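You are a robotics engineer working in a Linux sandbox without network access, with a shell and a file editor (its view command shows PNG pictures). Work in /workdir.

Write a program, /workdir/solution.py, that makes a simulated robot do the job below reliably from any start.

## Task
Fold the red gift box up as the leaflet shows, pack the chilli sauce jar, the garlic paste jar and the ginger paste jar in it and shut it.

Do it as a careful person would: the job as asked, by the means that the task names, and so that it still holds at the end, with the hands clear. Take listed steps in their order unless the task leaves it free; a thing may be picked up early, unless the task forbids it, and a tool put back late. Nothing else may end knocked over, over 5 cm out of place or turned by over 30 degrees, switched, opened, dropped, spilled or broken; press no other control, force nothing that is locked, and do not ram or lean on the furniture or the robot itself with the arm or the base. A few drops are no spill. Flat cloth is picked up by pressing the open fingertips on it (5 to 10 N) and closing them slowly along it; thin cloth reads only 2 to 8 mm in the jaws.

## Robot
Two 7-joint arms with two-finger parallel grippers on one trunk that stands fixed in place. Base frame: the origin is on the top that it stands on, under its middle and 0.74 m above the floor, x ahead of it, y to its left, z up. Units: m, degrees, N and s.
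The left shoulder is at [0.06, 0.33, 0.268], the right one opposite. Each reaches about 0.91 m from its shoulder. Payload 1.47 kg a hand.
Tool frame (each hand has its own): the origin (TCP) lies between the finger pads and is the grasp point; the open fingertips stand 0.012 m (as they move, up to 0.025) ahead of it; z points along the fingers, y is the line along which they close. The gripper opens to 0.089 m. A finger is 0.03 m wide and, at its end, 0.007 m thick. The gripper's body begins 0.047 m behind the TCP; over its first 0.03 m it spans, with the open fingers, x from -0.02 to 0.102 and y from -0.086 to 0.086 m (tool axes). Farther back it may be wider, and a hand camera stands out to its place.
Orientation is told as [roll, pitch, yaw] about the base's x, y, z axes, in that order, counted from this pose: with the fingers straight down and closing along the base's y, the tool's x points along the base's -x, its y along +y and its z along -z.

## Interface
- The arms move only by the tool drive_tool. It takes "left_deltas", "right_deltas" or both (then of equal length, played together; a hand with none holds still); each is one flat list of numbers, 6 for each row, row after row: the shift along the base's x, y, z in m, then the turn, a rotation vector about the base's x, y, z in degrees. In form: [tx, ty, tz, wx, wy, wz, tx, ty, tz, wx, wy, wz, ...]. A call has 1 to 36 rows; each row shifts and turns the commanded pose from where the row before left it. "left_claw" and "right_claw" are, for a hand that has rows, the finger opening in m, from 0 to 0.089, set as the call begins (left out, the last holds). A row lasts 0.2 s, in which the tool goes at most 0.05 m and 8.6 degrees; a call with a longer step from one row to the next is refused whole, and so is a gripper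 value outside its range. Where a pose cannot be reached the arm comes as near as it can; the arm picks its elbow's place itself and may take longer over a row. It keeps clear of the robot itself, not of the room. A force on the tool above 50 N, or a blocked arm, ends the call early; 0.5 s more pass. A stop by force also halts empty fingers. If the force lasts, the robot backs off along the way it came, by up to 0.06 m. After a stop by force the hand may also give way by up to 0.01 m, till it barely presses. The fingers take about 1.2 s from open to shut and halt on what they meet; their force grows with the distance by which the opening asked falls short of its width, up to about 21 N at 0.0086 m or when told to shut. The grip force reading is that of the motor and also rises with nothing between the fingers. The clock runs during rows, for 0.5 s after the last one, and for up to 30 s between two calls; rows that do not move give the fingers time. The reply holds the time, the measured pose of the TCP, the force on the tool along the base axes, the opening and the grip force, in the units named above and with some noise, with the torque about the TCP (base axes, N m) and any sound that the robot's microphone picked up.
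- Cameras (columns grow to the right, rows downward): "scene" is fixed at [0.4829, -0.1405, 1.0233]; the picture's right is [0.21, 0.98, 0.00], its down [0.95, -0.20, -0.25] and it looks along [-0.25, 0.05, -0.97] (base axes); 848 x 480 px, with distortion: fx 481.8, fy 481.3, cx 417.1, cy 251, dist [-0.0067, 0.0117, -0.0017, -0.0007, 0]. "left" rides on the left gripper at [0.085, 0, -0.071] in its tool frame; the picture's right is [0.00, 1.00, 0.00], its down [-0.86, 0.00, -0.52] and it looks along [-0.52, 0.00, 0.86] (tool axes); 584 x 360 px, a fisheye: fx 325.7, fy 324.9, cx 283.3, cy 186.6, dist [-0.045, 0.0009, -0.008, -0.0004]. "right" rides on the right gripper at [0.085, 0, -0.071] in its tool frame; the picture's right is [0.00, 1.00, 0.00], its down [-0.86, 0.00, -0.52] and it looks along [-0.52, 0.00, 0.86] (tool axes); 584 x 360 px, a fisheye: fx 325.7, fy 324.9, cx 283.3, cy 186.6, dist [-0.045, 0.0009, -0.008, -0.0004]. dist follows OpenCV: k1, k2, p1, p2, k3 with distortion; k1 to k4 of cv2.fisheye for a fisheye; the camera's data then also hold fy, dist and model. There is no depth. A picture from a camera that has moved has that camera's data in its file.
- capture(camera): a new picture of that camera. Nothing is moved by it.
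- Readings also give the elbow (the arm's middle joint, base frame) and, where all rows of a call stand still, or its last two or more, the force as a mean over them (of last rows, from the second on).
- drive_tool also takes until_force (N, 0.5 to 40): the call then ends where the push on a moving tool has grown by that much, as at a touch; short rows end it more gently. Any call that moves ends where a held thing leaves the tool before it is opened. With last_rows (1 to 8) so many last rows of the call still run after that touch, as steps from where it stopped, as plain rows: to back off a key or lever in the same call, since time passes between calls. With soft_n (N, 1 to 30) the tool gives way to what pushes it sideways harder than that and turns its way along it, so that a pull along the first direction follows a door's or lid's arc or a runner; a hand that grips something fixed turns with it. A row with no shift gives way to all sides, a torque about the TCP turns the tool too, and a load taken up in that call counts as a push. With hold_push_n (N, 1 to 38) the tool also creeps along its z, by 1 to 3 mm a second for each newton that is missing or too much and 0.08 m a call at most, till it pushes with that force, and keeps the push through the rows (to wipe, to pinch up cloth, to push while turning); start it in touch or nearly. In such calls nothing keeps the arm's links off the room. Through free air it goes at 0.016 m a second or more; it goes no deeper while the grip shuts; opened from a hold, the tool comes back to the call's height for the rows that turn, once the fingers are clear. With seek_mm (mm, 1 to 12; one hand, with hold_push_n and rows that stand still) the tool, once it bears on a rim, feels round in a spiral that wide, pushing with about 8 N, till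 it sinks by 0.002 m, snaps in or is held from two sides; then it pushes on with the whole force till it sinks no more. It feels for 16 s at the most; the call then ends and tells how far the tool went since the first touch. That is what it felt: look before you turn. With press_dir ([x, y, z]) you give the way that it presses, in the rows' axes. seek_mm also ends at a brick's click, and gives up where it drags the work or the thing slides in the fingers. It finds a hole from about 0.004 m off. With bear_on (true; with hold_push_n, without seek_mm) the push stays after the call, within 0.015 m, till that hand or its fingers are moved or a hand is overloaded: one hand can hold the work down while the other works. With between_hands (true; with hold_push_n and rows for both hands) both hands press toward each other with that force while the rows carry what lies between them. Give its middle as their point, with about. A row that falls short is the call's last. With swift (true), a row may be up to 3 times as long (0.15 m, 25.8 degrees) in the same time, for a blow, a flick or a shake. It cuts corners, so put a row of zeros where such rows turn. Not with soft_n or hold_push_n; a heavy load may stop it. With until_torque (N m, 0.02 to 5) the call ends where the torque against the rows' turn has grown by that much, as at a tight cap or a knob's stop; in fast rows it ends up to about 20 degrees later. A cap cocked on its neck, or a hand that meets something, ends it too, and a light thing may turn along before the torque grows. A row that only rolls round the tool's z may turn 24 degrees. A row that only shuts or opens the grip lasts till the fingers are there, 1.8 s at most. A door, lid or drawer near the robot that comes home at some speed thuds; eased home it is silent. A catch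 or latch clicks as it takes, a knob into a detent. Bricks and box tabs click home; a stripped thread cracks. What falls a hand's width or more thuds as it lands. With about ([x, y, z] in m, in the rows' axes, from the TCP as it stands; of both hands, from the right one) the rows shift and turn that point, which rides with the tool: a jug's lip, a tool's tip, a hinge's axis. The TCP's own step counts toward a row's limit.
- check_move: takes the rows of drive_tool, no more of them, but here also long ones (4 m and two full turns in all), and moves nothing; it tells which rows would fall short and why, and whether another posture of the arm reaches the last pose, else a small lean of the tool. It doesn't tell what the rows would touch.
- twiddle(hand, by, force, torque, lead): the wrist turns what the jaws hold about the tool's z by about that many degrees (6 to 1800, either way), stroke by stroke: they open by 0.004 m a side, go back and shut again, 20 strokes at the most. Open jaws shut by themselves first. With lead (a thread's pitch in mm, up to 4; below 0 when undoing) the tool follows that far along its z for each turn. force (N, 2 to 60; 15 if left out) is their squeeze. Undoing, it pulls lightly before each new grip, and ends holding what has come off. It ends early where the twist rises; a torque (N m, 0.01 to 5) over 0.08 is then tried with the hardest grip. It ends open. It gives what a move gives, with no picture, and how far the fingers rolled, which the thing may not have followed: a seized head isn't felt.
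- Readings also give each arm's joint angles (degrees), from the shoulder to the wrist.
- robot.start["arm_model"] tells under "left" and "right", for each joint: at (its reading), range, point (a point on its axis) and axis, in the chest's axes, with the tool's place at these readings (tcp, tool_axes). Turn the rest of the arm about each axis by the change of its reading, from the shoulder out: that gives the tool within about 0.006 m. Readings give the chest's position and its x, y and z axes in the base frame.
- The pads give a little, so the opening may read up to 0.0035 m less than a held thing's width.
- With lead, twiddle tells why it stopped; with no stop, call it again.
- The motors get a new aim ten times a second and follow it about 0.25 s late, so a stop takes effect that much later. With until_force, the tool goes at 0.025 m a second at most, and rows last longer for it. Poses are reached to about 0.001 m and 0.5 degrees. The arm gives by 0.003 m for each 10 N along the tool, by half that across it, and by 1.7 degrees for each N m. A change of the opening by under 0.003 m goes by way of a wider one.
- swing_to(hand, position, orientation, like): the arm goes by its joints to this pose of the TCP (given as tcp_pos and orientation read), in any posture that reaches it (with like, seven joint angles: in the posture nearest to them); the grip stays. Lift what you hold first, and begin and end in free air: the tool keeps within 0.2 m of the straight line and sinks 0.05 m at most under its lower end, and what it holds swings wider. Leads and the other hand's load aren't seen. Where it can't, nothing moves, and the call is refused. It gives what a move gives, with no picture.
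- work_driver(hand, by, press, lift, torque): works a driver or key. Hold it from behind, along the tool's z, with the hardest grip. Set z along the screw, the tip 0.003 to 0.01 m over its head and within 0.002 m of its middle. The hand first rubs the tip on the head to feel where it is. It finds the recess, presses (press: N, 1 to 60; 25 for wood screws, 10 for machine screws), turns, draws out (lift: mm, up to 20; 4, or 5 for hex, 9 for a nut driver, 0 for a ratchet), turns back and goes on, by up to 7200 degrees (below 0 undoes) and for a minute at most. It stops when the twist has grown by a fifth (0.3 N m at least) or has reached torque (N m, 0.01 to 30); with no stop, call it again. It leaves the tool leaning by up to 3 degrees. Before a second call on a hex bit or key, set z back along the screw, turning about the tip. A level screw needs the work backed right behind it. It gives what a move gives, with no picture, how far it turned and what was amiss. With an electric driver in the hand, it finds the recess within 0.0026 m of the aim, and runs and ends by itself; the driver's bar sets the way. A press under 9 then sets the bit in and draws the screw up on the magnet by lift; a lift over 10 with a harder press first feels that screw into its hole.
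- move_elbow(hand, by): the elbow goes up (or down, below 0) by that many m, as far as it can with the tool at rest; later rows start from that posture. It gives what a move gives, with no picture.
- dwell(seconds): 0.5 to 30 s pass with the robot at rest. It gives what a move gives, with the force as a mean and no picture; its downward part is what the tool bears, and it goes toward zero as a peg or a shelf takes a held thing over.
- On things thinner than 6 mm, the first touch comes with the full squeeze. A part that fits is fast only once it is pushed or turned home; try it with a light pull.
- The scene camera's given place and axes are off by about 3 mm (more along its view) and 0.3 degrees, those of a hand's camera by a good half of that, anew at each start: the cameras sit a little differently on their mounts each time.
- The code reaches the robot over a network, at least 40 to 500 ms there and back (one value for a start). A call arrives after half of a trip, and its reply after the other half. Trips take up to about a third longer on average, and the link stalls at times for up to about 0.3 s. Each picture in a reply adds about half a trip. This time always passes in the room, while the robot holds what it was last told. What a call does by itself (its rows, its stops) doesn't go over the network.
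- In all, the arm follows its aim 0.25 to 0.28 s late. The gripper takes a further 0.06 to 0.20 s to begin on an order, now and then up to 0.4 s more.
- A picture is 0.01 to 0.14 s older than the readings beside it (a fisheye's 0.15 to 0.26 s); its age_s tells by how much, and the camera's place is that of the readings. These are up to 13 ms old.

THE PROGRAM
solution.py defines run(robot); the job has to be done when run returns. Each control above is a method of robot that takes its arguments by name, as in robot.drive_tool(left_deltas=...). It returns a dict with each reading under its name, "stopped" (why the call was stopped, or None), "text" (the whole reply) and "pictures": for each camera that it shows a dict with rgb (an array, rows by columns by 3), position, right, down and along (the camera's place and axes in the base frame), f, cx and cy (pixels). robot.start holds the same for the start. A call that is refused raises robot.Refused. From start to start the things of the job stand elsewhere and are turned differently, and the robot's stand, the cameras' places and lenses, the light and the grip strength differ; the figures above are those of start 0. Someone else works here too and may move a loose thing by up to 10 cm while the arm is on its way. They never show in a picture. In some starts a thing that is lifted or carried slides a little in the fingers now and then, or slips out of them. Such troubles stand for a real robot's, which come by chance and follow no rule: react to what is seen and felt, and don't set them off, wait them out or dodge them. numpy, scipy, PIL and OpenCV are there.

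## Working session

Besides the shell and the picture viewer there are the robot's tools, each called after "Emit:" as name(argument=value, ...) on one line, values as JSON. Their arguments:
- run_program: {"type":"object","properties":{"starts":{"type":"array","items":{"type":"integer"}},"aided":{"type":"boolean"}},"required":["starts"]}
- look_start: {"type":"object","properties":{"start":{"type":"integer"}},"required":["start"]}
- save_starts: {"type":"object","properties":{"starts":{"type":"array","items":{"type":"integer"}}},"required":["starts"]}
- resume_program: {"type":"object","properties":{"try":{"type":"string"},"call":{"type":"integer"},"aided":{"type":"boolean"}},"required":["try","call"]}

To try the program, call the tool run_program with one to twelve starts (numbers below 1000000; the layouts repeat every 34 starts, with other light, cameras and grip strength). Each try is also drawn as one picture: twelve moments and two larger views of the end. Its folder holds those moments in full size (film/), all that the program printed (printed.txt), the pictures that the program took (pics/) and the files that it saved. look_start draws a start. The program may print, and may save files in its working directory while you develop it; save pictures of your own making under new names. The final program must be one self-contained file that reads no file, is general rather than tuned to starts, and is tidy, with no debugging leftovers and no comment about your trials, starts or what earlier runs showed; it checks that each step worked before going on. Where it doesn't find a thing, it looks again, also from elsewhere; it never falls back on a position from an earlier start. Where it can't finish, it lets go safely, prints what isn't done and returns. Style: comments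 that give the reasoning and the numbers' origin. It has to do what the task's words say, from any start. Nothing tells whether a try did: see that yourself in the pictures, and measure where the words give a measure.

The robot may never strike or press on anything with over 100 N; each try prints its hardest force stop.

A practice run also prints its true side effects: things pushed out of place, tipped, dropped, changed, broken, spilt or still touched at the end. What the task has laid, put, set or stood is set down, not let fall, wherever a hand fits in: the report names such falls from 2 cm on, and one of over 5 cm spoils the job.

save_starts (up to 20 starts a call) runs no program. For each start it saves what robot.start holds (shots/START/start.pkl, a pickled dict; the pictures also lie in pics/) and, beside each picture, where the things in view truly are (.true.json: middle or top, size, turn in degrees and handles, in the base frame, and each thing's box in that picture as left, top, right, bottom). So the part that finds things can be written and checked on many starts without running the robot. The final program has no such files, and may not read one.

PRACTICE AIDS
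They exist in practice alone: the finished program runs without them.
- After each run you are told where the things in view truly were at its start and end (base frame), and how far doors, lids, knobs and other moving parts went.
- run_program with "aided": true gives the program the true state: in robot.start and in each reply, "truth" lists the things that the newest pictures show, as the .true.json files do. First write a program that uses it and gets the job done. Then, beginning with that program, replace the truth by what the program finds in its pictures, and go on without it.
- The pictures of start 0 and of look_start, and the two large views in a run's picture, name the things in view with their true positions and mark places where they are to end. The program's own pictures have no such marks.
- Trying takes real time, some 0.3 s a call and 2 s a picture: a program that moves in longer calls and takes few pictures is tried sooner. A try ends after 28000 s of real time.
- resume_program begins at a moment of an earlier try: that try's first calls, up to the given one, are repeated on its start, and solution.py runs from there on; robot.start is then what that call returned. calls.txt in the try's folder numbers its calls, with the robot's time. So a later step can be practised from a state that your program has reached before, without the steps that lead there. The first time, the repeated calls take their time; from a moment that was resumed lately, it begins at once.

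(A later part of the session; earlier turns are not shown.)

Emit:
run_program(starts=[137,171,205,149,150,151,152,153,154,157,158,159])

```text
start 137: the program ran to its end; ended at 1367 s after 685 calls; force stops 0; side effects: none; picture: runs/089_start137/film.png
truly, at the start (base frame, m): red gift box middle [0.081, -0.163, 0.002], turned -83.0 degrees; chilli sauce jar middle [0.363, -0.459, 0.02], turned -120.0 degrees; red gift box inside top [0.085, -0.163, 0.003], turned -83.0 degrees; garlic paste jar middle [0.022, -0.48, 0.02], turned 33.0 degrees; ginger paste jar middle [0.184, 0.2, 0.02], turned 104.0 degrees; gift box leaflet middle [0.525, -0.042, 0.133], turned -85.0 degrees; red gift box tuck flap middle [0.339, -0.13, 0.002], turned to -0.0 degrees (shut 90.0, open 0.0); red gift box left lid wing middle [0.242, -0.031, 0.002], turned to 0.0 degrees (shut 90.0, open 0.0); red gift box right lid wing middle [0.27, -0.251, 0.002], turned to 0.0 degrees (shut 90.0, open 0.0); red gift box lid middle [0.256, -0.141, 0.002], turned to -0.0 degrees (shut 90.0, open 0.0); red gift box right back ear middle [0.183, -0.271, 0.002], turned to 0.0 degrees (shut 90.0, open 0.0); red gift box right inner wall middle [0.107, -0.364, 0.002], turned to 0.0 degrees (shut 90.0, open 0.0); red gift box left back ear middle [0.153, -0.033, 0.002], turned to 0.0 degrees (shut 90.0, open 0.0); red gift box right wall top middle [0.102, -0.329, 0.002], turned to 0.0 degrees (shut 90.0, open 0.0); red gift box back wall middle [0.17, -0.152, 0.002], turned to -0.0 degrees (shut 90.0, open 0.0); red gift box right outer wall middle [0.098, -0.293, 0.002], turned to -0.0 degrees (shut 90.0, open 0.0)
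truly, at the end (base frame, m): gift box leaflet middle [0.523, -0.031, 0.133], turned -84.0 degrees; red gift box right wall top middle [0.225, 0.096, 0.067], turned to 83.6 degrees (shut 90.0, open 0.0); red gift box left wall top middle [0.221, -0.094, 0.067], turned to 81.4 degrees (shut 90.0, open 0.0); red gift box right front ear middle [0.26, 0.095, 0.035], turned to 89.5 degrees (shut 90.0, open 0.0); red gift box left front ear middle [0.256, -0.095, 0.035], turned to 89.5 degrees (shut 90.0, open 0.0); red gift box right lid wing middle [0.223, 0.088, 0.04], turned to 88.5 degrees (shut 90.0, open 0.0); red gift box right outer wall middle [0.225, 0.099, 0.034], turned to 89.6 degrees (shut 90.0, open 0.0); red gift box right inner wall middle [0.225, 0.092, 0.035], turned to 96.3 degrees (shut 90.0, open 0.0); red gift box left lid wing middle [0.219, -0.087, 0.04], turned to 88.6 degrees (shut 90.0, open 0.0); red gift box left outer wall middle [0.221, -0.098, 0.034], turned to 89.6 degrees (shut 90.0, open 0.0); red gift box left inner wall middle [0.221, -0.091, 0.036], turned to 98.4 degrees (shut 90.0, open 0.0); red gift box front wall middle [0.283, -0.001, 0.034], turned to 83.5 degrees (shut 90.0, open 0.0); red gift box tuck flap middle [0.276, 0.0, 0.033], turned to 87.3 degrees (shut 90.0, open 0.0); red gift box lid middle [0.222, 0.001, 0.064], turned to 92.1 degrees (shut 90.0, open 0.0); red gift box back wall middle [0.166, 0.002, 0.034], turned to 90.3 degrees (shut 90.0, open 0.0)
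truly, parts that move: red gift box tuck flap turns from 90 (shut) to 0 (open) degrees: -0 at the start, -0.9 to 115.7 on the way, 87.3 at the end; red gift box left lid wing turns from 90 (shut) to 0 (open) degrees: 0 at the start, 0 to 91.6 on the way, 88.6 at the end; red gift box right lid wing turns from 90 (shut) to 0 (open) degrees: 0 at the start, -0.1 to 92.8 on the way, 88.5 at the end; red gift box lid turns from 90 (shut) to 0 (open) degrees: -0 at the start, -10.5 to 92.1 on the way, 92.1 at the end; red gift box right back ear turns from 90 (shut) to 0 (open) degrees: 0 at the start, -28.2 to 164.9 on the way, 89.5 at the end; red gift box right inner wall turns from 90 (shut) to 0 (open) degrees: 0 at the start, 0 to 109.2 on the way, 96.3 at the end; red gift box left back ear turns from 90 (shut) to 0 (open) degrees: 0 at the start, -28.2 to 165.2 on the way, 89.5 at the end; red gift box right wall top turns from 90 (shut) to 0 (open) degrees: 0 at the start, -0.4 to 85.9 on the way, 83.6 at the end
The box is folded, packed with the three jars and shut.

start 171: the program ran to its end; ended at 1269 s after 699 calls; force stops 0; side effects: none; picture: runs/089_start171/film.png
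truly, at the start (base frame, m): red gift box middle [0.081, -0.163, 0.002], turned -83.0 degrees; chilli sauce jar middle [0.363, -0.459, 0.02], turned -120.0 degrees; red gift box inside top [0.085, -0.163, 0.003], turned -83.0 degrees; garlic paste jar middle [0.022, -0.48, 0.02], turned 33.0 degrees; ginger paste jar middle [0.184, 0.2, 0.02], turned 104.0 degrees; gift box leaflet middle [0.525, -0.042, 0.133], turned -85.0 degrees; red gift box tuck flap middle [0.339, -0.13, 0.002], turned to -0.0 degrees (shut 90.0, open 0.0); red gift box left lid wing middle [0.242, -0.031, 0.002], turned to 0.0 degrees (shut 90.0, open 0.0); red gift box lid middle [0.256, -0.141, 0.002], turned to -0.0 degrees (shut 90.0, open 0.0)
truly, at the end (base frame, m): red gift box right wall top middle [0.216, 0.095, 0.067], turned to 77.5 degrees (shut 90.0, open 0.0); red gift box left wall top middle [0.214, -0.095, 0.067], turned to 81.0 degrees (shut 90.0, open 0.0); red gift box right front ear middle [0.251, 0.095, 0.035], turned to 89.5 degrees (shut 90.0, open 0.0); red gift box left front ear middle [0.249, -0.095, 0.035], turned to 89.5 degrees (shut 90.0, open 0.0); red gift box right inner wall middle [0.216, 0.092, 0.036], turned to 102.7 degrees (shut 90.0, open 0.0); red gift box right outer wall middle [0.216, 0.099, 0.034], turned to 89.7 degrees (shut 90.0, open 0.0); red gift box left lid wing middle [0.213, -0.087, 0.04], turned to 88.8 degrees (shut 90.0, open 0.0); red gift box left outer wall middle [0.214, -0.098, 0.034], turned to 89.6 degrees (shut 90.0, open 0.0); red gift box left inner wall middle [0.214, -0.091, 0.036], turned to 98.5 degrees (shut 90.0, open 0.0); red gift box front wall middle [0.275, -0.001, 0.034], turned to 83.3 degrees (shut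 90.0, open 0.0); red gift box tuck flap middle [0.269, -0.001, 0.033], turned to 88.3 degrees (shut 90.0, open 0.0); red gift box lid middle [0.214, 0.0, 0.064], turned to 91.1 degrees (shut 90.0, open 0.0); red gift box back wall middle [0.159, 0.001, 0.034], turned to 91.2 degrees (shut 90.0, open 0.0); gift box leaflet middle [0.519, -0.459, 0.133], turned -84.0 degrees
truly, parts that move: red gift box tuck flap turns from 90 (shut) to 0 (open) degrees: -0 at the start, -0.7 to 112.3 on the way, 88.3 at the end; red gift box left lid wing turns from 90 (shut) to 0 (open) degrees: 0 at the start, 0 to 91.9 on the way, 88.8 at the end; red gift box lid turns from 90 (shut) to 0 (open) degrees: -0 at the start, -10.3 to 91.1 on the way, 91.1 at the end; red gift box right lid wing turns from 90 (shut) to 0 (open) degrees: 0 at the start, -0.1 to 93.3 on the way, 88.1 at the end; red gift box right back ear turns from 90 (shut) to 0 (open) degrees: 0 at the start, -28 to 169.3 on the way, 89.5 at the end; red gift box back wall turns from 90 (shut) to 0 (open) degrees: -0 at the start, -0.1 to 149.3 on the way, 91.2 at the end; red gift box right inner wall turns from 90 (shut) to 0 (open) degrees: 0 at the start, 0 to 120.7 on the way, 102.7 at the end; red gift box right wall top turns from 90 (shut) to 0 (open) degrees: 0 at the start, -0.4 to 80.2 on the way, 77.5 at the end
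Stopped: the leaflet is not to be seen. Not done: put the leaflet back.

start 205: the program ran to its end; ended at 105 s after 39 calls; force stops 0; side effects: none; picture: runs/089_start205/film.png
truly, at the start (base frame, m): red gift box middle [0.081, -0.163, 0.002], turned -83.0 degrees; chilli sauce jar middle [0.363, -0.459, 0.02], turned -120.0 degrees; red gift box inside top [0.085, -0.163, 0.003], turned -83.0 degrees; garlic paste jar middle [0.022, -0.48, 0.02], turned 33.0 degrees; ginger paste jar middle [0.184, 0.2, 0.02], turned 104.0 degrees; gift box leaflet middle [0.525, -0.042, 0.133], turned -85.0 degrees; red gift box tuck flap middle [0.339, -0.13, 0.002], turned to -0.0 degrees (shut 90.0, open 0.0); red gift box left lid wing middle [0.242, -0.031, 0.002], turned to 0.0 degrees (shut 90.0, open 0.0); red gift box lid middle [0.256, -0.141, 0.002], turned to -0.0 degrees (shut 90.0, open 0.0); red gift box right lid wing middle [0.27, -0.251, 0.002], turned to 0.0 degrees (shut 90.0, open 0.0); red gift box left back ear middle [0.153, -0.033, 0.002], turned to 0.0 degrees (shut 90.0, open 0.0); red gift box back wall middle [0.17, -0.152, 0.002], turned to -0.0 degrees (shut 90.0, open 0.0); red gift box right inner wall middle [0.107, -0.364, 0.002], turned to 0.0 degrees (shut 90.0, open 0.0); red gift box right back ear middle [0.183, -0.271, 0.002], turned to 0.0 degrees (shut 90.0, open 0.0)
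truly, at the end (base frame, m): red gift box middle [0.081, -0.163, 0.002], turned -83.0 degrees; chilli sauce jar middle [0.363, -0.459, 0.02], turned -120.0 degrees; red gift box inside top [0.085, -0.163, 0.003], turned -83.0 degrees; garlic paste jar middle [0.022, -0.48, 0.02], turned 33.0 degrees; ginger paste jar middle [0.184, 0.2, 0.02], turned 104.0 degrees; gift box leaflet middle [0.525, -0.042, 0.133], turned -85.0 degrees; red gift box tuck flap middle [0.339, -0.13, 0.002], turned to -0.0 degrees (shut 90.0, open 0.0); red gift box lid middle [0.256, -0.141, 0.002], turned to -0.0 degrees (shut 90.0, open 0.0); red gift box right lid wing middle [0.27, -0.251, 0.002], turned to 0.0 degrees (shut 90.0, open 0.0); red gift box left lid wing middle [0.242, -0.031, 0.002], turned to 0.0 degrees (shut 90.0, open 0.0); red gift box back wall middle [0.17, -0.152, 0.002], turned to -0.0 degrees (shut 90.0, open 0.0); red gift box right back ear middle [0.183, -0.271, 0.002], turned to 0.0 degrees (shut 90.0, open 0.0); red gift box left back ear middle [0.153, -0.033, 0.002], turned to 0.0 degrees (shut 90.0, open 0.0); red gift box right outer wall middle [0.098, -0.293, 0.002], turned to -0.0 degrees (shut 90.0, open 0.0); red gift box right wall top middle [0.102, -0.329, 0.002], turned to 0.0 degrees (shut 90.0, open 0.0); red gift box left outer wall middle [0.065, -0.033, 0.002], turned to -0.0 degrees (shut 90.0, open 0.0)
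truly, parts that move: red gift box tuck flap turns from 90 (shut) to 0 (open) degrees: -0 at the start, -0 to -0 on the way, -0 at the end; red gift box left lid wing turns from 90 (shut) to 0 (open) degrees: 0 at the start, 0 to 0 on the way, 0 at the end; red gift box lid turns from 90 (shut) to 0 (open) degrees: -0 at the start, -0 to -0 on the way, -0 at the end; red gift box right lid wing turns from 90 (shut) to 0 (open) degrees: 0 at the start, 0 to 0 on the way, 0 at the end; red gift box left back ear turns from 90 (shut) to 0 (open) degrees: 0 at the start, 0 to 0 on the way, 0 at the end; red gift box back wall turns from 90 (shut) to 0 (open) degrees: -0 at the start, -0 to -0 on the way, -0 at the end; red gift box right inner wall turns from 90 (shut) to 0 (open) degrees: 0 at the start, 0 to 0 on the way, 0 at the end; red gift box right back ear turns from 90 (shut) to 0 (open) degrees: 0 at the start, 0 to 0 on the way, 0 at the end
Stopped: the leaflet is not to be seen. Not done: slide the leaflet aside; clear the table; turn the blank round; lay the blank straight; raise the front wall; raise the back wall; crease the back wall; crease the front wall; fold the ears in; fold the ears in; roll a side wall in; roll a side wall in; pack the jars; crease the tuck flap; shut the lid; put the leaflet back.

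start 149: the program ran to its end; ended at 899 s after 551 calls; force stops 0; side effects: none; picture: runs/089_start149/film.png
truly, at the start (base frame, m): red gift box middle [0.186, -0.088, 0.002], turned 99.0 degrees; chilli sauce jar middle [0.287, 0.149, 0.02], turned 20.0 degrees; red gift box inside top [0.182, -0.088, 0.003], turned 99.0 degrees; garlic paste jar middle [0.062, 0.118, 0.02], turned -22.0 degrees; ginger paste jar middle [0.198, -0.611, 0.02], turned 120.0 degrees; red gift box front wall middle [0.273, -0.073, 0.002], turned to 0.0 degrees (shut 90.0, open 0.0); red gift box right front ear middle [0.252, 0.045, 0.002], turned to -0.0 degrees (shut 90.0, open 0.0); red gift box left inner wall middle [0.219, -0.287, 0.002], turned to 0.0 degrees (shut 90.0, open 0.0); red gift box left front ear middle [0.292, -0.192, 0.002], turned to -0.0 degrees (shut 90.0, open 0.0); red gift box left wall top middle [0.213, -0.252, 0.002], turned to 0.0 degrees (shut 90.0, open 0.0); red gift box left outer wall middle [0.207, -0.217, 0.002], turned to -0.0 degrees (shut 90.0, open 0.0); red gift box right outer wall middle [0.164, 0.042, 0.002], turned to -0.0 degrees (shut 90.0, open 0.0)
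truly, at the end (base frame, m): red gift box right wall top middle [0.249, 0.095, 0.067], turned to 84.6 degrees (shut 90.0, open 0.0); red gift box left wall top middle [0.239, -0.095, 0.067], turned to 85.3 degrees (shut 90.0, open 0.0); red gift box right front ear middle [0.284, 0.093, 0.035], turned to 89.5 degrees (shut 90.0, open 0.0); red gift box left front ear middle [0.274, -0.097, 0.035], turned to 89.5 degrees (shut 90.0, open 0.0); red gift box right lid wing middle [0.247, 0.088, 0.04], turned to 88.0 degrees (shut 90.0, open 0.0); red gift box right outer wall middle [0.249, 0.099, 0.034], turned to 89.6 degrees (shut 90.0, open 0.0); red gift box right inner wall middle [0.249, 0.092, 0.035], turned to 95.8 degrees (shut 90.0, open 0.0); red gift box left lid wing middle [0.239, -0.087, 0.04], turned to 88.0 degrees (shut 90.0, open 0.0); red gift box left outer wall middle [0.239, -0.098, 0.034], turned to 89.6 degrees (shut 90.0, open 0.0); red gift box left inner wall middle [0.239, -0.092, 0.035], turned to 95.1 degrees (shut 90.0, open 0.0); red gift box front wall middle [0.304, -0.003, 0.034], turned to 83.8 degrees (shut 90.0, open 0.0); red gift box tuck flap middle [0.298, -0.002, 0.033], turned to 88.4 degrees (shut 90.0, open 0.0); red gift box lid middle [0.244, 0.0, 0.064], turned to 91.0 degrees (shut 90.0, open 0.0); red gift box back wall middle [0.188, 0.003, 0.034], turned to 91.2 degrees (shut 90.0, open 0.0)
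truly, parts that move: red gift box front wall turns from 90 (shut) to 0 (open) degrees: 0 at the start, -5.4 to 144.5 on the way, 83.8 at the end; red gift box right front ear turns from 90 (shut) to 0 (open) degrees: -0 at the start, -21.4 to 170.8 on the way, 89.5 at the end; red gift box left inner wall turns from 90 (shut) to 0 (open) degrees: 0 at the start, 0 to 109 on the way, 95.1 at the end; red gift box left front ear turns from 90 (shut) to 0 (open) degrees: -0 at the start, -21.4 to 168.9 on the way, 89.5 at the end; red gift box left wall top turns from 90 (shut) to 0 (open) degrees: 0 at the start, 0 to 90.4 on the way, 85.3 at the end; red gift box left outer wall turns from 90 (shut) to 0 (open) degrees: -0 at the start, -0 to 90.4 on the way, 89.6 at the end; red gift box right outer wall turns from 90 (shut) to 0 (open) degrees: -0 at the start, -0.2 to 90.4 on the way, 89.6 at the end; red gift box right inner wall turns from 90 (shut) to 0 (open) degrees: 0 at the start, -0.1 to 116.4 on the way, 95.8 at the end
The box is folded, packed with the three jars and shut.

start 150: the program ran to its end; ended at 1050 s after 579 calls; force stops 0; side effects: none; picture: runs/089_start150/film.png
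truly, at the start (base frame, m): red gift box middle [0.233, 0.119, 0.002], turned 97.0 degrees; chilli sauce jar middle [0.304, 0.372, 0.02], turned -8.0 degrees; red gift box inside top [0.229, 0.118, 0.003], turned 97.0 degrees; ginger paste jar middle [0.009, -0.091, 0.02], turned -55.0 degrees; red gift box left front ear middle [0.334, 0.011, 0.002], turned to -0.0 degrees (shut 90.0, open 0.0); red gift box front wall middle [0.321, 0.13, 0.002], turned to 0.0 degrees (shut 90.0, open 0.0); red gift box left outer wall middle [0.249, -0.011, 0.002], turned to -0.0 degrees (shut 90.0, open 0.0); red gift box left wall top middle [0.253, -0.047, 0.002], turned to 0.0 degrees (shut 90.0, open 0.0); red gift box left inner wall middle [0.258, -0.082, 0.002], turned to 0.0 degrees (shut 90.0, open 0.0); red gift box right inner wall middle [0.208, 0.319, 0.002], turned to 0.0 degrees (shut 90.0, open 0.0); red gift box right front ear middle [0.305, 0.249, 0.002], turned to -0.0 degrees (shut 90.0, open 0.0); red gift box right wall top middle [0.212, 0.284, 0.002], turned to 0.0 degrees (shut 90.0, open 0.0); red gift box right outer wall middle [0.217, 0.249, 0.002], turned to -0.0 degrees (shut 90.0, open 0.0); red gift box left back ear middle [0.161, -0.011, 0.002], turned to 0.0 degrees (shut 90.0, open 0.0); red gift box back wall middle [0.144, 0.108, 0.002], turned to -0.0 degrees (shut 90.0, open 0.0)
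truly, at the end (base frame, m): red gift box middle [0.25, 0.0, 0.002], turned 89.0 degrees; red gift box right wall top middle [0.252, 0.095, 0.067], turned to 87.3 degrees (shut 90.0, open 0.0); red gift box left wall top middle [0.248, -0.095, 0.067], turned to 87.3 degrees (shut 90.0, open 0.0); red gift box right front ear middle [0.287, 0.094, 0.035], turned to 89.7 degrees (shut 90.0, open 0.0); red gift box left front ear middle [0.283, -0.096, 0.035], turned to 89.5 degrees (shut 90.0, open 0.0); red gift box right lid wing middle [0.251, 0.088, 0.04], turned to 88.0 degrees (shut 90.0, open 0.0); red gift box left lid wing middle [0.247, -0.088, 0.04], turned to 88.0 degrees (shut 90.0, open 0.0); red gift box right outer wall middle [0.252, 0.098, 0.034], turned to 89.6 degrees (shut 90.0, open 0.0); red gift box right inner wall middle [0.252, 0.092, 0.035], turned to 93.0 degrees (shut 90.0, open 0.0); red gift box left outer wall middle [0.248, -0.099, 0.034], turned to 89.6 degrees (shut 90.0, open 0.0); red gift box left inner wall middle [0.248, -0.092, 0.035], turned to 93.1 degrees (shut 90.0, open 0.0); red gift box front wall middle [0.31, -0.001, 0.034], turned to 84.1 degrees (shut 90.0, open 0.0); red gift box lid middle [0.25, 0.0, 0.064], turned to 91.0 degrees (shut 90.0, open 0.0); red gift box tuck flap middle [0.304, -0.001, 0.033], turned to 88.4 degrees (shut 90.0, open 0.0); red gift box back wall middle [0.194, 0.001, 0.034], turned to 91.2 degrees (shut 90.0, open 0.0)
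truly, parts that move: red gift box left front ear turns from 90 (shut) to 0 (open) degrees: -0 at the start, -27.5 to 169.5 on the way, 89.5 at the end; red gift box front wall turns from 90 (shut) to 0 (open) degrees: 0 at the start, -5.7 to 146.6 on the way, 84.1 at the end; red gift box left outer wall turns from 90 (shut) to 0 (open) degrees: -0 at the start, -0 to 90.4 on the way, 89.6 at the end; red gift box left wall top turns from 90 (shut) to 0 (open) degrees: 0 at the start, -0.7 to 91.4 on the way, 87.3 at the end; red gift box left inner wall turns from 90 (shut) to 0 (open) degrees: 0 at the start, -0.1 to 109.8 on the way, 93.1 at the end; red gift box right inner wall turns from 90 (shut) to 0 (open) degrees: 0 at the start, 0 to 116 on the way, 93 at the end; red gift box right front ear turns from 90 (shut) to 0 (open) degrees: -0 at the start, -27.5 to 172 on the way, 89.7 at the end; red gift box right wall top turns from 90 (shut) to 0 (open) degrees: 0 at the start, -0.4 to 87.3 on the way, 87.3 at the end
clear the table: the jar is no longer where it was
The box is folded, packed with the three jars and shut.

start 151: the program ran to its end; ended at 944 s after 561 calls; force stops 1, the hardest at 50 N; side effects: none; picture: runs/089_start151/film.png
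truly, at the start (base frame, m): red gift box middle [0.185, 0.155, 0.002], turned 113.0 degrees; chilli sauce jar middle [0.303, 0.363, 0.02], turned -172.0 degrees; red gift box inside top [0.182, 0.153, 0.003], turned 113.0 degrees; garlic paste jar middle [0.16, 0.538, 0.02], turned -65.0 degrees; ginger paste jar middle [0.104, -0.154, 0.02], turned 35.0 degrees; red gift box left front ear middle [0.313, 0.078, 0.002], turned to -0.0 degrees (shut 90.0, open 0.0); red gift box left inner wall middle [0.264, -0.031, 0.002], turned to 0.0 degrees (shut 90.0, open 0.0); red gift box left wall top middle [0.25, 0.001, 0.002], turned to 0.0 degrees (shut 90.0, open 0.0); red gift box left outer wall middle [0.236, 0.034, 0.002], turned to -0.0 degrees (shut 90.0, open 0.0); red gift box front wall middle [0.267, 0.189, 0.002], turned to 0.0 degrees (shut 90.0, open 0.0); red gift box right front ear middle [0.22, 0.299, 0.002], turned to -0.0 degrees (shut 90.0, open 0.0); red gift box left back ear middle [0.151, 0.01, 0.002], turned to 0.0 degrees (shut 90.0, open 0.0)
truly, at the end (base frame, m): red gift box right wall top middle [0.245, 0.096, 0.067], turned to 79.5 degrees (shut 90.0, open 0.0); red gift box left wall top middle [0.241, -0.094, 0.067], turned to 87.8 degrees (shut 90.0, open 0.0); red gift box left front ear middle [0.273, -0.095, 0.034], turned to 89.5 degrees (shut 90.0, open 0.0); red gift box right lid wing middle [0.244, 0.089, 0.04], turned to 88.0 degrees (shut 90.0, open 0.0); red gift box right outer wall middle [0.245, 0.099, 0.034], turned to 89.7 degrees (shut 90.0, open 0.0); red gift box right inner wall middle [0.245, 0.093, 0.036], turned to 100.7 degrees (shut 90.0, open 0.0); red gift box left lid wing middle [0.24, -0.087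, 0.04], turned to 88.0 degrees (shut 90.0, open 0.0); red gift box left outer wall middle [0.241, -0.097, 0.034], turned to 89.6 degrees (shut 90.0, open 0.0); red gift box left inner wall middle [0.241, -0.091, 0.035], turned to 92.6 degrees (shut 90.0, open 0.0); red gift box front wall middle [0.301, 0.0, 0.034], turned to 87.7 degrees (shut 90.0, open 0.0); red gift box lid middle [0.243, 0.001, 0.064], turned to 91.2 degrees (shut 90.0, open 0.0); red gift box tuck flap middle [0.297, 0.0, 0.033], turned to 88.4 degrees (shut 90.0, open 0.0); red gift box back wall middle [0.187, 0.002, 0.034], turned to 91.2 degrees (shut 90.0, open 0.0)
truly, parts that move: red gift box left front ear turns from 90 (shut) to 0 (open) degrees: -0 at the start, -23.2 to 170.7 on the way, 89.5 at the end; red gift box left inner wall turns from 90 (shut) to 0 (open) degrees: 0 at the start, 0 to 109.7 on the way, 92.6 at the end; red gift box left wall top turns from 90 (shut) to 0 (open) degrees: 0 at the start, -0.1 to 89.9 on the way, 87.8 at the end; red gift box left outer wall turns from 90 (shut) to 0 (open) degrees: -0 at the start, -0 to 90.4 on the way, 89.6 at the end; red gift box front wall turns from 90 (shut) to 0 (open) degrees: 0 at the start, -8.1 to 145.1 on the way, 87.7 at the end; red gift box right front ear turns from 90 (shut) to 0 (open) degrees: -0 at the start, -23.2 to 171.9 on the way, 89.5 at the end; red gift box left back ear turns from 90 (shut) to 0 (open) degrees: 0 at the start, -24.5 to 166.6 on the way, 89.5 at the end; red gift box right outer wall turns from 90 (shut) to 0 (open) degrees: -0 at the start, -1.7 to 90.4 on the way, 89.7 at the end
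raise the back wall: stopped in row 3 (left hand): the force on the tool passed its limit at 50 N (the readings are from after the stop); the commanded pose is now the measured one
The box is folded, packed with the three jars and shut.

start 152: the program ran to its end; ended at 962 s after 560 calls; force stops 0; side effects: none; picture: runs/089_start152/film.png
truly, at the start (base frame, m): red gift box middle [0.242, -0.115, 0.002], turned 70.0 degrees; chilli sauce jar middle [0.352, 0.127, 0.02], turned -171.0 degrees; red gift box inside top [0.238, -0.113, 0.003], turned 70.0 degrees; garlic paste jar middle [0.287, 0.235, 0.02], turned 165.0 degrees; ginger paste jar middle [0.349, -0.325, 0.02], turned -52.0 degrees; red gift box right inner wall middle [0.312, 0.075, 0.002], turned to 0.0 degrees (shut 90.0, open 0.0); red gift box left front ear middle [0.282, -0.258, 0.002], turned to -0.0 degrees (shut 90.0, open 0.0); red gift box right wall top middle [0.3, 0.042, 0.002], turned to 0.0 degrees (shut 90.0, open 0.0); red gift box front wall middle [0.325, -0.145, 0.002], turned to 0.0 degrees (shut 90.0, open 0.0); red gift box right front ear middle [0.365, -0.032, 0.002], turned to -0.0 degrees (shut 90.0, open 0.0); red gift box right outer wall middle [0.287, 0.008, 0.002], turned to -0.0 degrees (shut 90.0, open 0.0); red gift box left outer wall middle [0.196, -0.237, 0.002], turned to -0.0 degrees (shut 90.0, open 0.0); red gift box left wall top middle [0.184, -0.271, 0.002], turned to 0.0 degrees (shut 90.0, open 0.0); red gift box left inner wall middle [0.171, -0.304, 0.002], turned to 0.0 degrees (shut 90.0, open 0.0); red gift box right back ear middle [0.201, 0.028, 0.002], turned to 0.0 degrees (shut 90.0, open 0.0); red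 gift box left back ear middle [0.118, -0.197, 0.002], turned to 0.0 degrees (shut 90.0, open 0.0)
truly, at the end (base frame, m): red gift box right wall top middle [0.249, 0.096, 0.067], turned to 82.1 degrees (shut 90.0, open 0.0); red gift box left wall top middle [0.24, -0.094, 0.067], turned to 87.0 degrees (shut 90.0, open 0.0); red gift box right front ear middle [0.283, 0.095, 0.035], turned to 89.6 degrees (shut 90.0, open 0.0); red gift box left front ear middle [0.275, -0.095, 0.035], turned to 89.6 degrees (shut 90.0, open 0.0); red gift box right lid wing middle [0.248, 0.089, 0.041], turned to 88.0 degrees (shut 90.0, open 0.0); red gift box right outer wall middle [0.249, 0.099, 0.034], turned to 89.7 degrees (shut 90.0, open 0.0); red gift box right inner wall middle [0.249, 0.093, 0.035], turned to 98.2 degrees (shut 90.0, open 0.0); red gift box left lid wing middle [0.24, -0.087, 0.041], turned to 88.0 degrees (shut 90.0, open 0.0); red gift box left outer wall middle [0.24, -0.097, 0.034], turned to 89.6 degrees (shut 90.0, open 0.0); red gift box left inner wall middle [0.241, -0.091, 0.035], turned to 93.4 degrees (shut 90.0, open 0.0); red gift box front wall middle [0.304, -0.002, 0.034], turned to 85.0 degrees (shut 90.0, open 0.0); red gift box lid middle [0.244, 0.001, 0.065], turned to 90.9 degrees (shut 90.0, open 0.0); red gift box tuck flap middle [0.299, -0.001, 0.033], turned to 88.6 degrees (shut 90.0, open 0.0); red gift box back wall middle [0.189, 0.004, 0.034], turned to 91.2 degrees (shut 90.0, open 0.0)
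truly, parts that move: red gift box right inner wall turns from 90 (shut) to 0 (open) degrees: 0 at the start, 0 to 120.9 on the way, 98.2 at the end; red gift box left front ear turns from 90 (shut) to 0 (open) degrees: -0 at the start, -21.6 to 170.4 on the way, 89.6 at the end; red gift box right wall top turns from 90 (shut) to 0 (open) degrees: 0 at the start, -0.4 to 82.1 on the way, 82.1 at the end; red gift box front wall turns from 90 (shut) to 0 (open) degrees: 0 at the start, -4.7 to 144.5 on the way, 85 at the end; red gift box right front ear turns from 90 (shut) to 0 (open) degrees: -0 at the start, -21.6 to 172 on the way, 89.6 at the end; red gift box right outer wall turns from 90 (shut) to 0 (open) degrees: -0 at the start, -0.2 to 90.4 on the way, 89.7 at the end; red gift box left outer wall turns from 90 (shut) to 0 (open) degrees: -0 at the start, -0 to 90.4 on the way, 89.6 at the end; red gift box left wall top turns from 90 (shut) to 0 (open) degrees: 0 at the start, -0.1 to 90.3 on the way, 87 at the end
pack the jars: the jar is no longer where it was
The box is folded, packed with the three jars and shut.

start 153: the program ran to its end; ended at 922 s after 520 calls; force stops 0; side effects: none; picture: runs/089_start153/film.png
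truly, at the start (base frame, m): red gift box middle [0.271, -0.06, 0.002], turned 130.0 degrees; chilli sauce jar middle [0.13, 0.166, 0.02], turned -84.0 degrees; red gift box inside top [0.268, -0.062, 0.003], turned 130.0 degrees; garlic paste jar middle [0.36, 0.249, 0.02], turned 102.0 degrees; ginger paste jar middle [0.193, -0.465, 0.02], turned -178.0 degrees; red gift box right front ear middle [0.261, 0.089, 0.002], turned to -0.0 degrees (shut 90.0, open 0.0); red gift box front wall middle [0.339, -0.003, 0.002], turned to 0.0 degrees (shut 90.0, open 0.0); red gift box left inner wall middle [0.401, -0.215, 0.002], turned to 0.0 degrees (shut 90.0, open 0.0); red gift box left wall top middle [0.378, -0.188, 0.002], turned to 0.0 degrees (shut 90.0, open 0.0); red gift box left outer wall middle [0.355, -0.16, 0.002], turned to -0.0 degrees (shut 90.0, open 0.0); red gift box left back ear middle [0.281, -0.208, 0.002], turned to 0.0 degrees (shut 90.0, open 0.0); red gift box right outer wall middle [0.187, 0.041, 0.002], turned to -0.0 degrees (shut 90.0, open 0.0); red gift box right wall top middle [0.164, 0.068, 0.002], turned to 0.0 degrees (shut 90.0, open 0.0); red gift box left front ear middle [0.415, -0.095, 0.002], turned to -0.0 degrees (shut 90.0, open 0.0); red gift box left lid wing middle [0.207, -0.258, 0.002], turned to 0.0 degrees (shut 90.0, open 0.0); red gift box right inner wall middle [0.141, 0.095, 0.002], turned to 0.0 degrees (shut 90.0, open 0.0)
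truly, at the end (base frame, m): red gift box right wall top middle [0.25, 0.098, 0.067], turned to 81.2 degrees (shut 90.0, open 0.0); red gift box left wall top middle [0.242, -0.092, 0.067], turned to 86.9 degrees (shut 90.0, open 0.0); red gift box right front ear middle [0.284, 0.097, 0.034], turned to 89.5 degrees (shut 90.0, open 0.0); red gift box right lid wing middle [0.249, 0.091, 0.04], turned to 88.0 degrees (shut 90.0, open 0.0); red gift box right outer wall middle [0.25, 0.102, 0.034], turned to 89.7 degrees (shut 90.0, open 0.0); red gift box right inner wall middle [0.25, 0.095, 0.036], turned to 99.1 degrees (shut 90.0, open 0.0); red gift box left lid wing middle [0.241, -0.085, 0.04], turned to 88.0 degrees (shut 90.0, open 0.0); red gift box left outer wall middle [0.242, -0.095, 0.034], turned to 89.6 degrees (shut 90.0, open 0.0); red gift box left inner wall middle [0.242, -0.089, 0.035], turned to 93.5 degrees (shut 90.0, open 0.0); red gift box front wall middle [0.305, 0.001, 0.034], turned to 86.3 degrees (shut 90.0, open 0.0); red gift box lid middle [0.246, 0.003, 0.064], turned to 91.2 degrees (shut 90.0, open 0.0); red gift box tuck flap middle [0.3, 0.001, 0.033], turned to 88.3 degrees (shut 90.0, open 0.0)
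truly, parts that move: red gift box right front ear turns from 90 (shut) to 0 (open) degrees: -0 at the start, -25.8 to 168.7 on the way, 89.5 at the end; red gift box front wall turns from 90 (shut) to 0 (open) degrees: 0 at the start, -2.3 to 146.1 on the way, 86.3 at the end; red gift box left inner wall turns from 90 (shut) to 0 (open) degrees: 0 at the start, 0 to 107.3 on the way, 93.5 at the end; red gift box left wall top turns from 90 (shut) to 0 (open) degrees: 0 at the start, 0 to 90.3 on the way, 86.9 at the end; red gift box left outer wall turns from 90 (shut) to 0 (open) degrees: -0 at the start, -0.3 to 90.4 on the way, 89.6 at the end; red gift box left back ear turns from 90 (shut) to 0 (open) degrees: 0 at the start, -19.8 to 166.1 on the way, 89.5 at the end; red gift box right outer wall turns from 90 (shut) to 0 (open) degrees: -0 at the start, -0.2 to 90.4 on the way, 89.7 at the end; red gift box right wall top turns from 90 (shut) to 0 (open) degrees: 0 at the start, -0.5 to 81.3 on the way, 81.2 at the end
The box is folded, packed with the three jars and shut.

start 154: the program ran to its end; ended at 888 s after 568 calls; force stops 0; side effects: none; picture: runs/089_start154/film.png
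truly, at the start (base frame, m): red gift box middle [0.242, 0.118, 0.002], turned 95.0 degrees; chilli sauce jar middle [0.293, 0.371, 0.02], turned -140.0 degrees; red gift box inside top [0.238, 0.118, 0.003], turned 95.0 degrees; garlic paste jar middle [0.092, 0.541, 0.02], turned 94.0 degrees; ginger paste jar middle [0.239, -0.172, 0.02], turned 120.0 degrees; red gift box left front ear middle [0.34, 0.007, 0.002], turned to -0.0 degrees (shut 90.0, open 0.0); red gift box front wall middle [0.33, 0.126, 0.002], turned to 0.0 degrees (shut 90.0, open 0.0); red gift box left outer wall middle [0.254, -0.012, 0.002], turned to -0.0 degrees (shut 90.0, open 0.0); red gift box left wall top middle [0.257, -0.048, 0.002], turned to 0.0 degrees (shut 90.0, open 0.0); red gift box left inner wall middle [0.26, -0.083, 0.002], turned to 0.0 degrees (shut 90.0, open 0.0); red gift box right inner wall middle [0.223, 0.319, 0.002], turned to 0.0 degrees (shut 90.0, open 0.0); red gift box right front ear middle [0.318, 0.246, 0.002], turned to -0.0 degrees (shut 90.0, open 0.0); red gift box right wall top middle [0.226, 0.284, 0.002], turned to 0.0 degrees (shut 90.0, open 0.0); red gift box left back ear middle [0.165, -0.009, 0.002], turned to 0.0 degrees (shut 90.0, open 0.0); red gift box right outer wall middle [0.23, 0.249, 0.002], turned to -0.0 degrees (shut 90.0, open 0.0); red gift box back wall middle [0.153, 0.11, 0.002], turned to -0.0 degrees (shut 90.0, open 0.0)
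truly, at the end (base frame, m): red gift box right wall top middle [0.249, 0.096, 0.067], turned to 78.8 degrees (shut 90.0, open 0.0); red gift box left wall top middle [0.242, -0.094, 0.067], turned to 85.4 degrees (shut 90.0, open 0.0); red gift box right front ear middle [0.283, 0.095, 0.035], turned to 89.5 degrees (shut 90.0, open 0.0); red gift box left front ear middle [0.276, -0.095, 0.035], turned to 89.5 degrees (shut 90.0, open 0.0); red gift box right lid wing middle [0.247, 0.089, 0.04], turned to 88.0 degrees (shut 90.0, open 0.0); red gift box right outer wall middle [0.249, 0.1, 0.034], turned to 89.7 degrees (shut 90.0, open 0.0); red gift box right inner wall middle [0.249, 0.093, 0.036], turned to 101.5 degrees (shut 90.0, open 0.0); red gift box left lid wing middle [0.241, -0.086, 0.04], turned to 88.0 degrees (shut 90.0, open 0.0); red gift box left outer wall middle [0.242, -0.097, 0.034], turned to 89.6 degrees (shut 90.0, open 0.0); red gift box left inner wall middle [0.242, -0.09, 0.035], turned to 94.9 degrees (shut 90.0, open 0.0); red gift box front wall middle [0.305, -0.001, 0.034], turned to 85.1 degrees (shut 90.0, open 0.0); red gift box lid middle [0.245, 0.001, 0.064], turned to 91.4 degrees (shut 90.0, open 0.0); red gift box tuck flap middle [0.299, 0.0, 0.033], turned to 88.1 degrees (shut 90.0, open 0.0); red gift box back wall middle [0.19, 0.003, 0.034], turned to 91.0 degrees (shut 90.0, open 0.0)
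truly, parts that move: red gift box left front ear turns from 90 (shut) to 0 (open) degrees: -0 at the start, -18.8 to 170.1 on the way, 89.5 at the end; red gift box front wall turns from 90 (shut) to 0 (open) degrees: 0 at the start, -6.1 to 143.5 on the way, 85.1 at the end; red gift box left outer wall turns from 90 (shut) to 0 (open) degrees: -0 at the start, -0 to 90.4 on the way, 89.6 at the end; red gift box left wall top turns from 90 (shut) to 0 (open) degrees: 0 at the start, 0 to 90.1 on the way, 85.4 at the end; red gift box left inner wall turns from 90 (shut) to 0 (open) degrees: 0 at the start, 0 to 109.7 on the way, 94.9 at the end; red gift box right inner wall turns from 90 (shut) to 0 (open) degrees: 0 at the start, 0 to 118.9 on the way, 101.5 at the end; red gift box right front ear turns from 90 (shut) to 0 (open) degrees: -0 at the start, -18.8 to 172 on the way, 89.5 at the end; red gift box right wall top turns from 90 (shut) to 0 (open) degrees: 0 at the start, -0.5 to 80.4 on the way, 78.8 at the end
The box is folded, packed with the three jars and shut.

start 157: the program ran to its end; ended at 833 s after 497 calls; force stops 0; side effects: none; picture: runs/089_start157/film.png
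truly, at the start (base frame, m): red gift box middle [0.246, 0.187, 0.002], turned 110.0 degrees; chilli sauce jar middle [0.264, 0.411, 0.02], turned -36.0 degrees; red gift box inside top [0.242, 0.185, 0.003], turned 110.0 degrees; garlic paste jar middle [0.158, 0.532, 0.02], turned 12.0 degrees; ginger paste jar middle [0.199, -0.318, 0.02], turned -15.0 degrees; red gift box left front ear middle [0.369, 0.103, 0.002], turned to -0.0 degrees (shut 90.0, open 0.0); red gift box left inner wall middle [0.314, -0.004, 0.002], turned to 0.0 degrees (shut 90.0, open 0.0); red gift box left wall top middle [0.302, 0.03, 0.002], turned to 0.0 degrees (shut 90.0, open 0.0); red gift box left outer wall middle [0.29, 0.063, 0.002], turned to -0.0 degrees (shut 90.0, open 0.0); red gift box front wall middle [0.329, 0.217, 0.002], turned to 0.0 degrees (shut 90.0, open 0.0); red gift box right inner wall middle [0.177, 0.377, 0.002], turned to 0.0 degrees (shut 90.0, open 0.0); red gift box left back ear middle [0.204, 0.044, 0.002], turned to 0.0 degrees (shut 90.0, open 0.0); red gift box right wall top middle [0.189, 0.344, 0.002], turned to 0.0 degrees (shut 90.0, open 0.0); red gift box right outer wall middle [0.201, 0.31, 0.002], turned to -0.0 degrees (shut 90.0, open 0.0); red gift box back wall middle [0.162, 0.156, 0.002], turned to -0.0 degrees (shut 90.0, open 0.0); red gift box right back ear middle [0.123, 0.27, 0.002], turned to 0.0 degrees (shut 90.0, open 0.0)
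truly, at the end (base frame, m): red gift box right wall top middle [0.247, 0.098, 0.067], turned to 83.4 degrees (shut 90.0, open 0.0); red gift box left wall top middle [0.24, -0.093, 0.067], turned to 86.5 degrees (shut 90.0, open 0.0); red gift box right lid wing middle [0.246, 0.09, 0.04], turned to 88.0 degrees (shut 90.0, open 0.0); red gift box right outer wall middle [0.247, 0.101, 0.034], turned to 89.7 degrees (shut 90.0, open 0.0); red gift box right inner wall middle [0.247, 0.094, 0.035], turned to 97.0 degrees (shut 90.0, open 0.0); red gift box left lid wing middle [0.239, -0.085, 0.04], turned to 88.1 degrees (shut 90.0, open 0.0); red gift box left outer wall middle [0.24, -0.096, 0.034], turned to 89.6 degrees (shut 90.0, open 0.0); red gift box left inner wall middle [0.24, -0.089, 0.035], turned to 93.9 degrees (shut 90.0, open 0.0); red gift box lid middle [0.243, 0.003, 0.064], turned to 91.2 degrees (shut 90.0, open 0.0); red gift box front wall middle [0.301, 0.0, 0.034], turned to 88.3 degrees (shut 90.0, open 0.0); red gift box tuck flap middle [0.298, 0.0, 0.033], turned to 88.4 degrees (shut 90.0, open 0.0)
truly, parts that move: red gift box left front ear turns from 90 (shut) to 0 (open) degrees: -0 at the start, -25.4 to 170.9 on the way, 89.5 at the end; red gift box left inner wall turns from 90 (shut) to 0 (open) degrees: 0 at the start, 0 to 109.6 on the way, 93.9 at the end; red gift box left wall top turns from 90 (shut) to 0 (open) degrees: 0 at the start, 0 to 91 on the way, 86.5 at the end; red gift box left outer wall turns from 90 (shut) to 0 (open) degrees: -0 at the start, -0 to 90.4 on the way, 89.6 at the end; red gift box front wall turns from 90 (shut) to 0 (open) degrees: 0 at the start, -5.3 to 145.9 on the way, 88.3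 at the end; red gift box right inner wall turns from 90 (shut) to 0 (open) degrees: 0 at the start, 0 to 118.6 on the way, 97 at the end; red gift box left back ear turns from 90 (shut) to 0 (open) degrees: 0 at the start, -25.7 to 165.6 on the way, 89.5 at the end; red gift box right wall top turns from 90 (shut) to 0 (open) degrees: 0 at the start, -0.5 to 83.4 on the way, 83.4 at the end
The box is folded, packed with the three jars and shut.

start 158: the program ran to its end; ended at 952 s after 582 calls; force stops 0; side effects: none; picture: runs/089_start158/film.png
truly, at the start (base frame, m): red gift box middle [0.283, 0.022, 0.002], turned 78.0 degrees; chilli sauce jar middle [0.225, 0.3, 0.02], turned 26.0 degrees; red gift box inside top [0.279, 0.023, 0.003], turned 78.0 degrees; garlic paste jar middle [0.029, 0.215, 0.02], turned -137.0 degrees; ginger paste jar middle [0.251, -0.313, 0.02], turned 119.0 degrees; red gift box right inner wall middle [0.324, 0.22, 0.002], turned to 0.0 degrees (shut 90.0, open 0.0); red gift box right wall top middle [0.317, 0.185, 0.002], turned to 0.0 degrees (shut 90.0, open 0.0); red gift box right front ear middle [0.393, 0.121, 0.002], turned to -0.0 degrees (shut 90.0, open 0.0); red gift box right outer wall middle [0.31, 0.15, 0.002], turned to -0.0 degrees (shut 90.0, open 0.0); red gift box left front ear middle [0.345, -0.114, 0.002], turned to -0.0 degrees (shut 90.0, open 0.0); red gift box front wall middle [0.37, 0.004, 0.002], turned to 0.0 degrees (shut 90.0, open 0.0); red gift box right back ear middle [0.222, 0.157, 0.002], turned to 0.0 degrees (shut 90.0, open 0.0); red gift box left outer wall middle [0.257, -0.106, 0.002], turned to -0.0 degrees (shut 90.0, open 0.0); red gift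 box left wall top middle [0.249, -0.142, 0.002], turned to 0.0 degrees (shut 90.0, open 0.0); red gift box left inner wall middle [0.242, -0.176, 0.002], turned to 0.0 degrees (shut 90.0, open 0.0); red gift box right lid wing middle [0.133, 0.166, 0.002], turned to 0.0 degrees (shut 90.0, open 0.0)
truly, at the end (base frame, m): red gift box right wall top middle [0.25, 0.097, 0.067], turned to 84.9 degrees (shut 90.0, open 0.0); red gift box left wall top middle [0.242, -0.094, 0.067], turned to 87.3 degrees (shut 90.0, open 0.0); red gift box right lid wing middle [0.249, 0.089, 0.041], turned to 88.0 degrees (shut 90.0, open 0.0); red gift box right outer wall middle [0.25, 0.1, 0.034], turned to 89.6 degrees (shut 90.0, open 0.0); red gift box right inner wall middle [0.25, 0.093, 0.035], turned to 95.5 degrees (shut 90.0, open 0.0); red gift box left lid wing middle [0.241, -0.086, 0.041], turned to 88.0 degrees (shut 90.0, open 0.0); red gift box left outer wall middle [0.242, -0.097, 0.034], turned to 89.6 degrees (shut 90.0, open 0.0); red gift box left inner wall middle [0.242, -0.09, 0.035], turned to 93.1 degrees (shut 90.0, open 0.0); red gift box lid middle [0.246, 0.002, 0.065], turned to 90.5 degrees (shut 90.0, open 0.0); red gift box front wall middle [0.304, -0.001, 0.034], turned to 87.3 degrees (shut 90.0, open 0.0); red gift box tuck flap middle [0.3, -0.001, 0.034], turned to 89.1 degrees (shut 90.0, open 0.0); red gift box back wall middle [0.19, 0.004, 0.034], turned to 91.2 degrees (shut 90.0, open 0.0)
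truly, parts that move: red gift box right inner wall turns from 90 (shut) to 0 (open) degrees: 0 at the start, 0 to 113.6 on the way, 95.5 at the end; red gift box right wall top turns from 90 (shut) to 0 (open) degrees: 0 at the start, -0.5 to 84.9 on the way, 84.9 at the end; red gift box right front ear turns from 90 (shut) to 0 (open) degrees: -0 at the start, -27.9 to 169.2 on the way, 89.5 at the end; red gift box right outer wall turns from 90 (shut) to 0 (open) degrees: -0 at the start, -0.2 to 90.4 on the way, 89.6 at the end; red gift box left front ear turns from 90 (shut) to 0 (open) degrees: -0 at the start, -27.9 to 168.4 on the way, 89.5 at the end; red gift box front wall turns from 90 (shut) to 0 (open) degrees: 0 at the start, -1.8 to 147.3 on the way, 87.3 at the end; red gift box right back ear turns from 90 (shut) to 0 (open) degrees: 0 at the start, -28.7 to 169.7 on the way, 89.5 at the end; red gift box left outer wall turns from 90 (shut) to 0 (open) degrees: -0 at the start, -0 to 90.4 on the way, 89.6 at the end
The box is folded, packed with the three jars and shut.

start 159: the program ran to its end; ended at 835 s after 506 calls; force stops 0; side effects: none; picture: runs/089_start159/film.png
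truly, at the start (base frame, m): red gift box middle [0.165, -0.139, 0.002], turned 57.0 degrees; chilli sauce jar middle [0.196, 0.246, 0.02], turned -144.0 degrees; red gift box inside top [0.162, -0.137, 0.003], turned 57.0 degrees; garlic paste jar middle [0.261, 0.126, 0.02], turned 47.0 degrees; ginger paste jar middle [0.249, -0.393, 0.02], turned -28.0 degrees; red gift box right front ear middle [0.304, -0.086, 0.002], turned to -0.0 degrees (shut 90.0, open 0.0); red gift box right inner wall middle [0.275, 0.031, 0.002], turned to 0.0 degrees (shut 90.0, open 0.0); red gift box right wall top middle [0.256, 0.001, 0.002], turned to 0.0 degrees (shut 90.0, open 0.0); red gift box right outer wall middle [0.237, -0.029, 0.002], turned to -0.0 degrees (shut 90.0, open 0.0); red gift box front wall middle [0.24, -0.187, 0.002], turned to 0.0 degrees (shut 90.0, open 0.0); red gift box right back ear middle [0.157, 0.009, 0.002], turned to 0.0 degrees (shut 90.0, open 0.0)
truly, at the end (base frame, m): garlic paste jar middle [0.256, 0.049, 0.023], turned 59.0 degrees; red gift box right wall top middle [0.247, 0.09, 0.067], turned to 79.0 degrees (shut 90.0, open 0.0); red gift box left wall top middle [0.247, -0.1, 0.067], turned to 80.9 degrees (shut 90.0, open 0.0); red gift box right front ear middle [0.282, 0.091, 0.035], turned to 89.5 degrees (shut 90.0, open 0.0); red gift box left front ear middle [0.282, -0.1, 0.035], turned to 89.5 degrees (shut 90.0, open 0.0); red gift box right lid wing middle [0.246, 0.083, 0.041], turned to 88.0 degrees (shut 90.0, open 0.0); red gift box left lid wing middle [0.246, -0.092, 0.041], turned to 88.8 degrees (shut 90.0, open 0.0); red gift box right outer wall middle [0.247, 0.094, 0.034], turned to 89.7 degrees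 (shut 90.0, open 0.0); red gift box right inner wall middle [0.247, 0.087, 0.036], turned to 101.3 degrees (shut 90.0, open 0.0); red gift box left outer wall middle [0.247, -0.103, 0.034], turned to 89.6 degrees (shut 90.0, open 0.0); red gift box left inner wall middle [0.247, -0.096, 0.036], turned to 98.7 degrees (shut 90.0, open 0.0); red gift box front wall middle [0.307, -0.005, 0.034], turned to 83.3 degrees (shut 90.0, open 0.0); red gift box lid middle [0.247, -0.005, 0.065], turned to 90.6 degrees (shut 90.0, open 0.0); red gift box tuck flap middle [0.301, -0.005, 0.034], turned to 88.7 degrees (shut 90.0, open 0.0)
truly, parts that move: red gift box right front ear turns from 90 (shut) to 0 (open) degrees: -0 at the start, -23.2 to 171.4 on the way, 89.5 at the end; red gift box right inner wall turns from 90 (shut) to 0 (open) degrees: 0 at the start, 0 to 120.8 on the way, 101.3 at the end; red gift box right wall top turns from 90 (shut) to 0 (open) degrees: 0 at the start, -0.4 to 81.5 on the way, 79 at the end; red gift box right outer wall turns from 90 (shut) to 0 (open) degrees: -0 at the start, -0.2 to 90.4 on the way, 89.7 at the end; red gift box front wall turns from 90 (shut) to 0 (open) degrees: 0 at the start, -6.4 to 145.1 on the way, 83.3 at the end; red gift box right back ear turns from 90 (shut) to 0 (open) degrees: 0 at the start, -26 to 166.7 on the way, 89.5 at the end; red gift box left front ear turns from 90 (shut) to 0 (open) degrees: -0 at the start, -23.2 to 168.9 on the way, 89.5 at the end; red gift box left outer wall turns from 90 (shut) to 0 (open) degrees: -0 at the start, -0 to 90.4 on the way, 89.6 at the end
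The box is folded, packed with the three jars and shut.
```

```bash
cd /workdir; cat runs/089_start205/calls.txt | awk '{printf "%s:%s ", $1,$4}'; echo; ls runs/089_start205/pics | tr '\n' ' '; echo; ls runs/089_start171/pics | grep png | tail -24 | tr '\n' ' '; cat runs/089_start205/pics/$(ls runs/089_start205/pics | grep json | tail -1); cat w/top.py
```

```text
1:swing_to 2:swing_to 3:drive_tool 4:capture 5:capture 6:capture 7:drive_tool 8:capture 9:capture 10:capture 11:drive_tool 12:capture 13:drive_tool 14:drive_tool 15:capture 16:drive_tool 17:drive_tool 18:drive_tool 19:capture 20:capture 21:capture 22:drive_tool 23:capture 24:drive_tool 25:drive_tool 26:capture 27:drive_tool 28:drive_tool 29:drive_tool 30:capture 31:capture 32:capture 33:drive_tool 34:capture 35:drive_tool 36:drive_tool 37:capture 38:drive_tool 39:drive_tool 
000_left.json 000_left.png 000_right.json 000_right.png 000_scene.json 000_scene.png 005_left.json 005_left.png 006_right.json 006_right.png 007_scene.json 007_scene.png 009_left.json 009_left.png 010_right.json 010_right.png 011_scene.json 011_scene.png 014_left.json 014_left.png 019_right.json 019_right.png 025_left.json 025_left.png 026_right.json 026_right.png 027_scene.json 027_scene.png 030_left.json 030_left.png 035_right.json 035_right.png 041_left.json 041_left.png 042_right.json 042_right.png 043_scene.json 043_scene.png 046_left.json 046_left.png 051_right.json 051_right.png 
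646_right.png 647_scene.png 663_left.png 664_right.png 665_scene.png 667_left.png 668_right.png 669_scene.png 706_left.png 707_right.png 708_scene.png 717_left.png 718_right.png 719_scene.png 721_left.png 722_right.png 723_scene.png 725_left.png 728_right.png 733_left.png 734_right.png 735_scene.png 737_left.png 740_right.png {"position": [0.253, 0.035, 0.3809], "right": [0.8672, 0.4979, 0.0016], "down": [0.4572, -0.7976, 0.3934], "along": [0.1971, -0.3405, -0.9194], "f": 325.7, "cx": 283.3, "cy": 186.6, "fy": 324.9, "dist": [-0.045, 0.0009, -0.008, -0.0004], "model": "fisheye", "age_s": 0.186}import sys,pickle,glob,json; sys.path.insert(0,'/workdir/w')
exec(''.join(open(f).read() for f in sorted(glob.glob('/workdir/src/*.py'))))
def view(p):
    d=json.load(open(p+'.json')); d['rgb']=cv2.imread(p+'.png')[...,::-1].copy(); d.setdefault('f',d.get('fx')); return View(p.split('_')[-1],d,np.zeros(6))
if __name__=='__main__':
    x,y=np.mgrid[760:300:-2,400:-900:-2]; out=[]
    for p in sys.argv[1:]:
        v=view(p); im=v.read(v.picture['rgb'][...,::-1].copy(),np.stack([x,y,0*x],-1).astype(float)).copy()
        for X in range(400,760,100): cv2.line(im,(0,(760-X)//2),(12,(760-X)//2),(255,0,0)); cv2.putText(im,str(X),(14,(760-X)//2+4),0,.35,(255,0,0))
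        for Y in range(-800,400,100): cv2.line(im,((400-Y)//2,218),((400-Y)//2,230),(255,0,0)); cv2.putText(im,str(Y),((400-Y)//2-10,214),0,.35,(255,0,0))
        out.append(im); print(p,v.place.round())
    cv2.imwrite('w/v.png',np.vstack([np.hstack(out[i:i+2]) for i in range(0,len(out),2)]))
```

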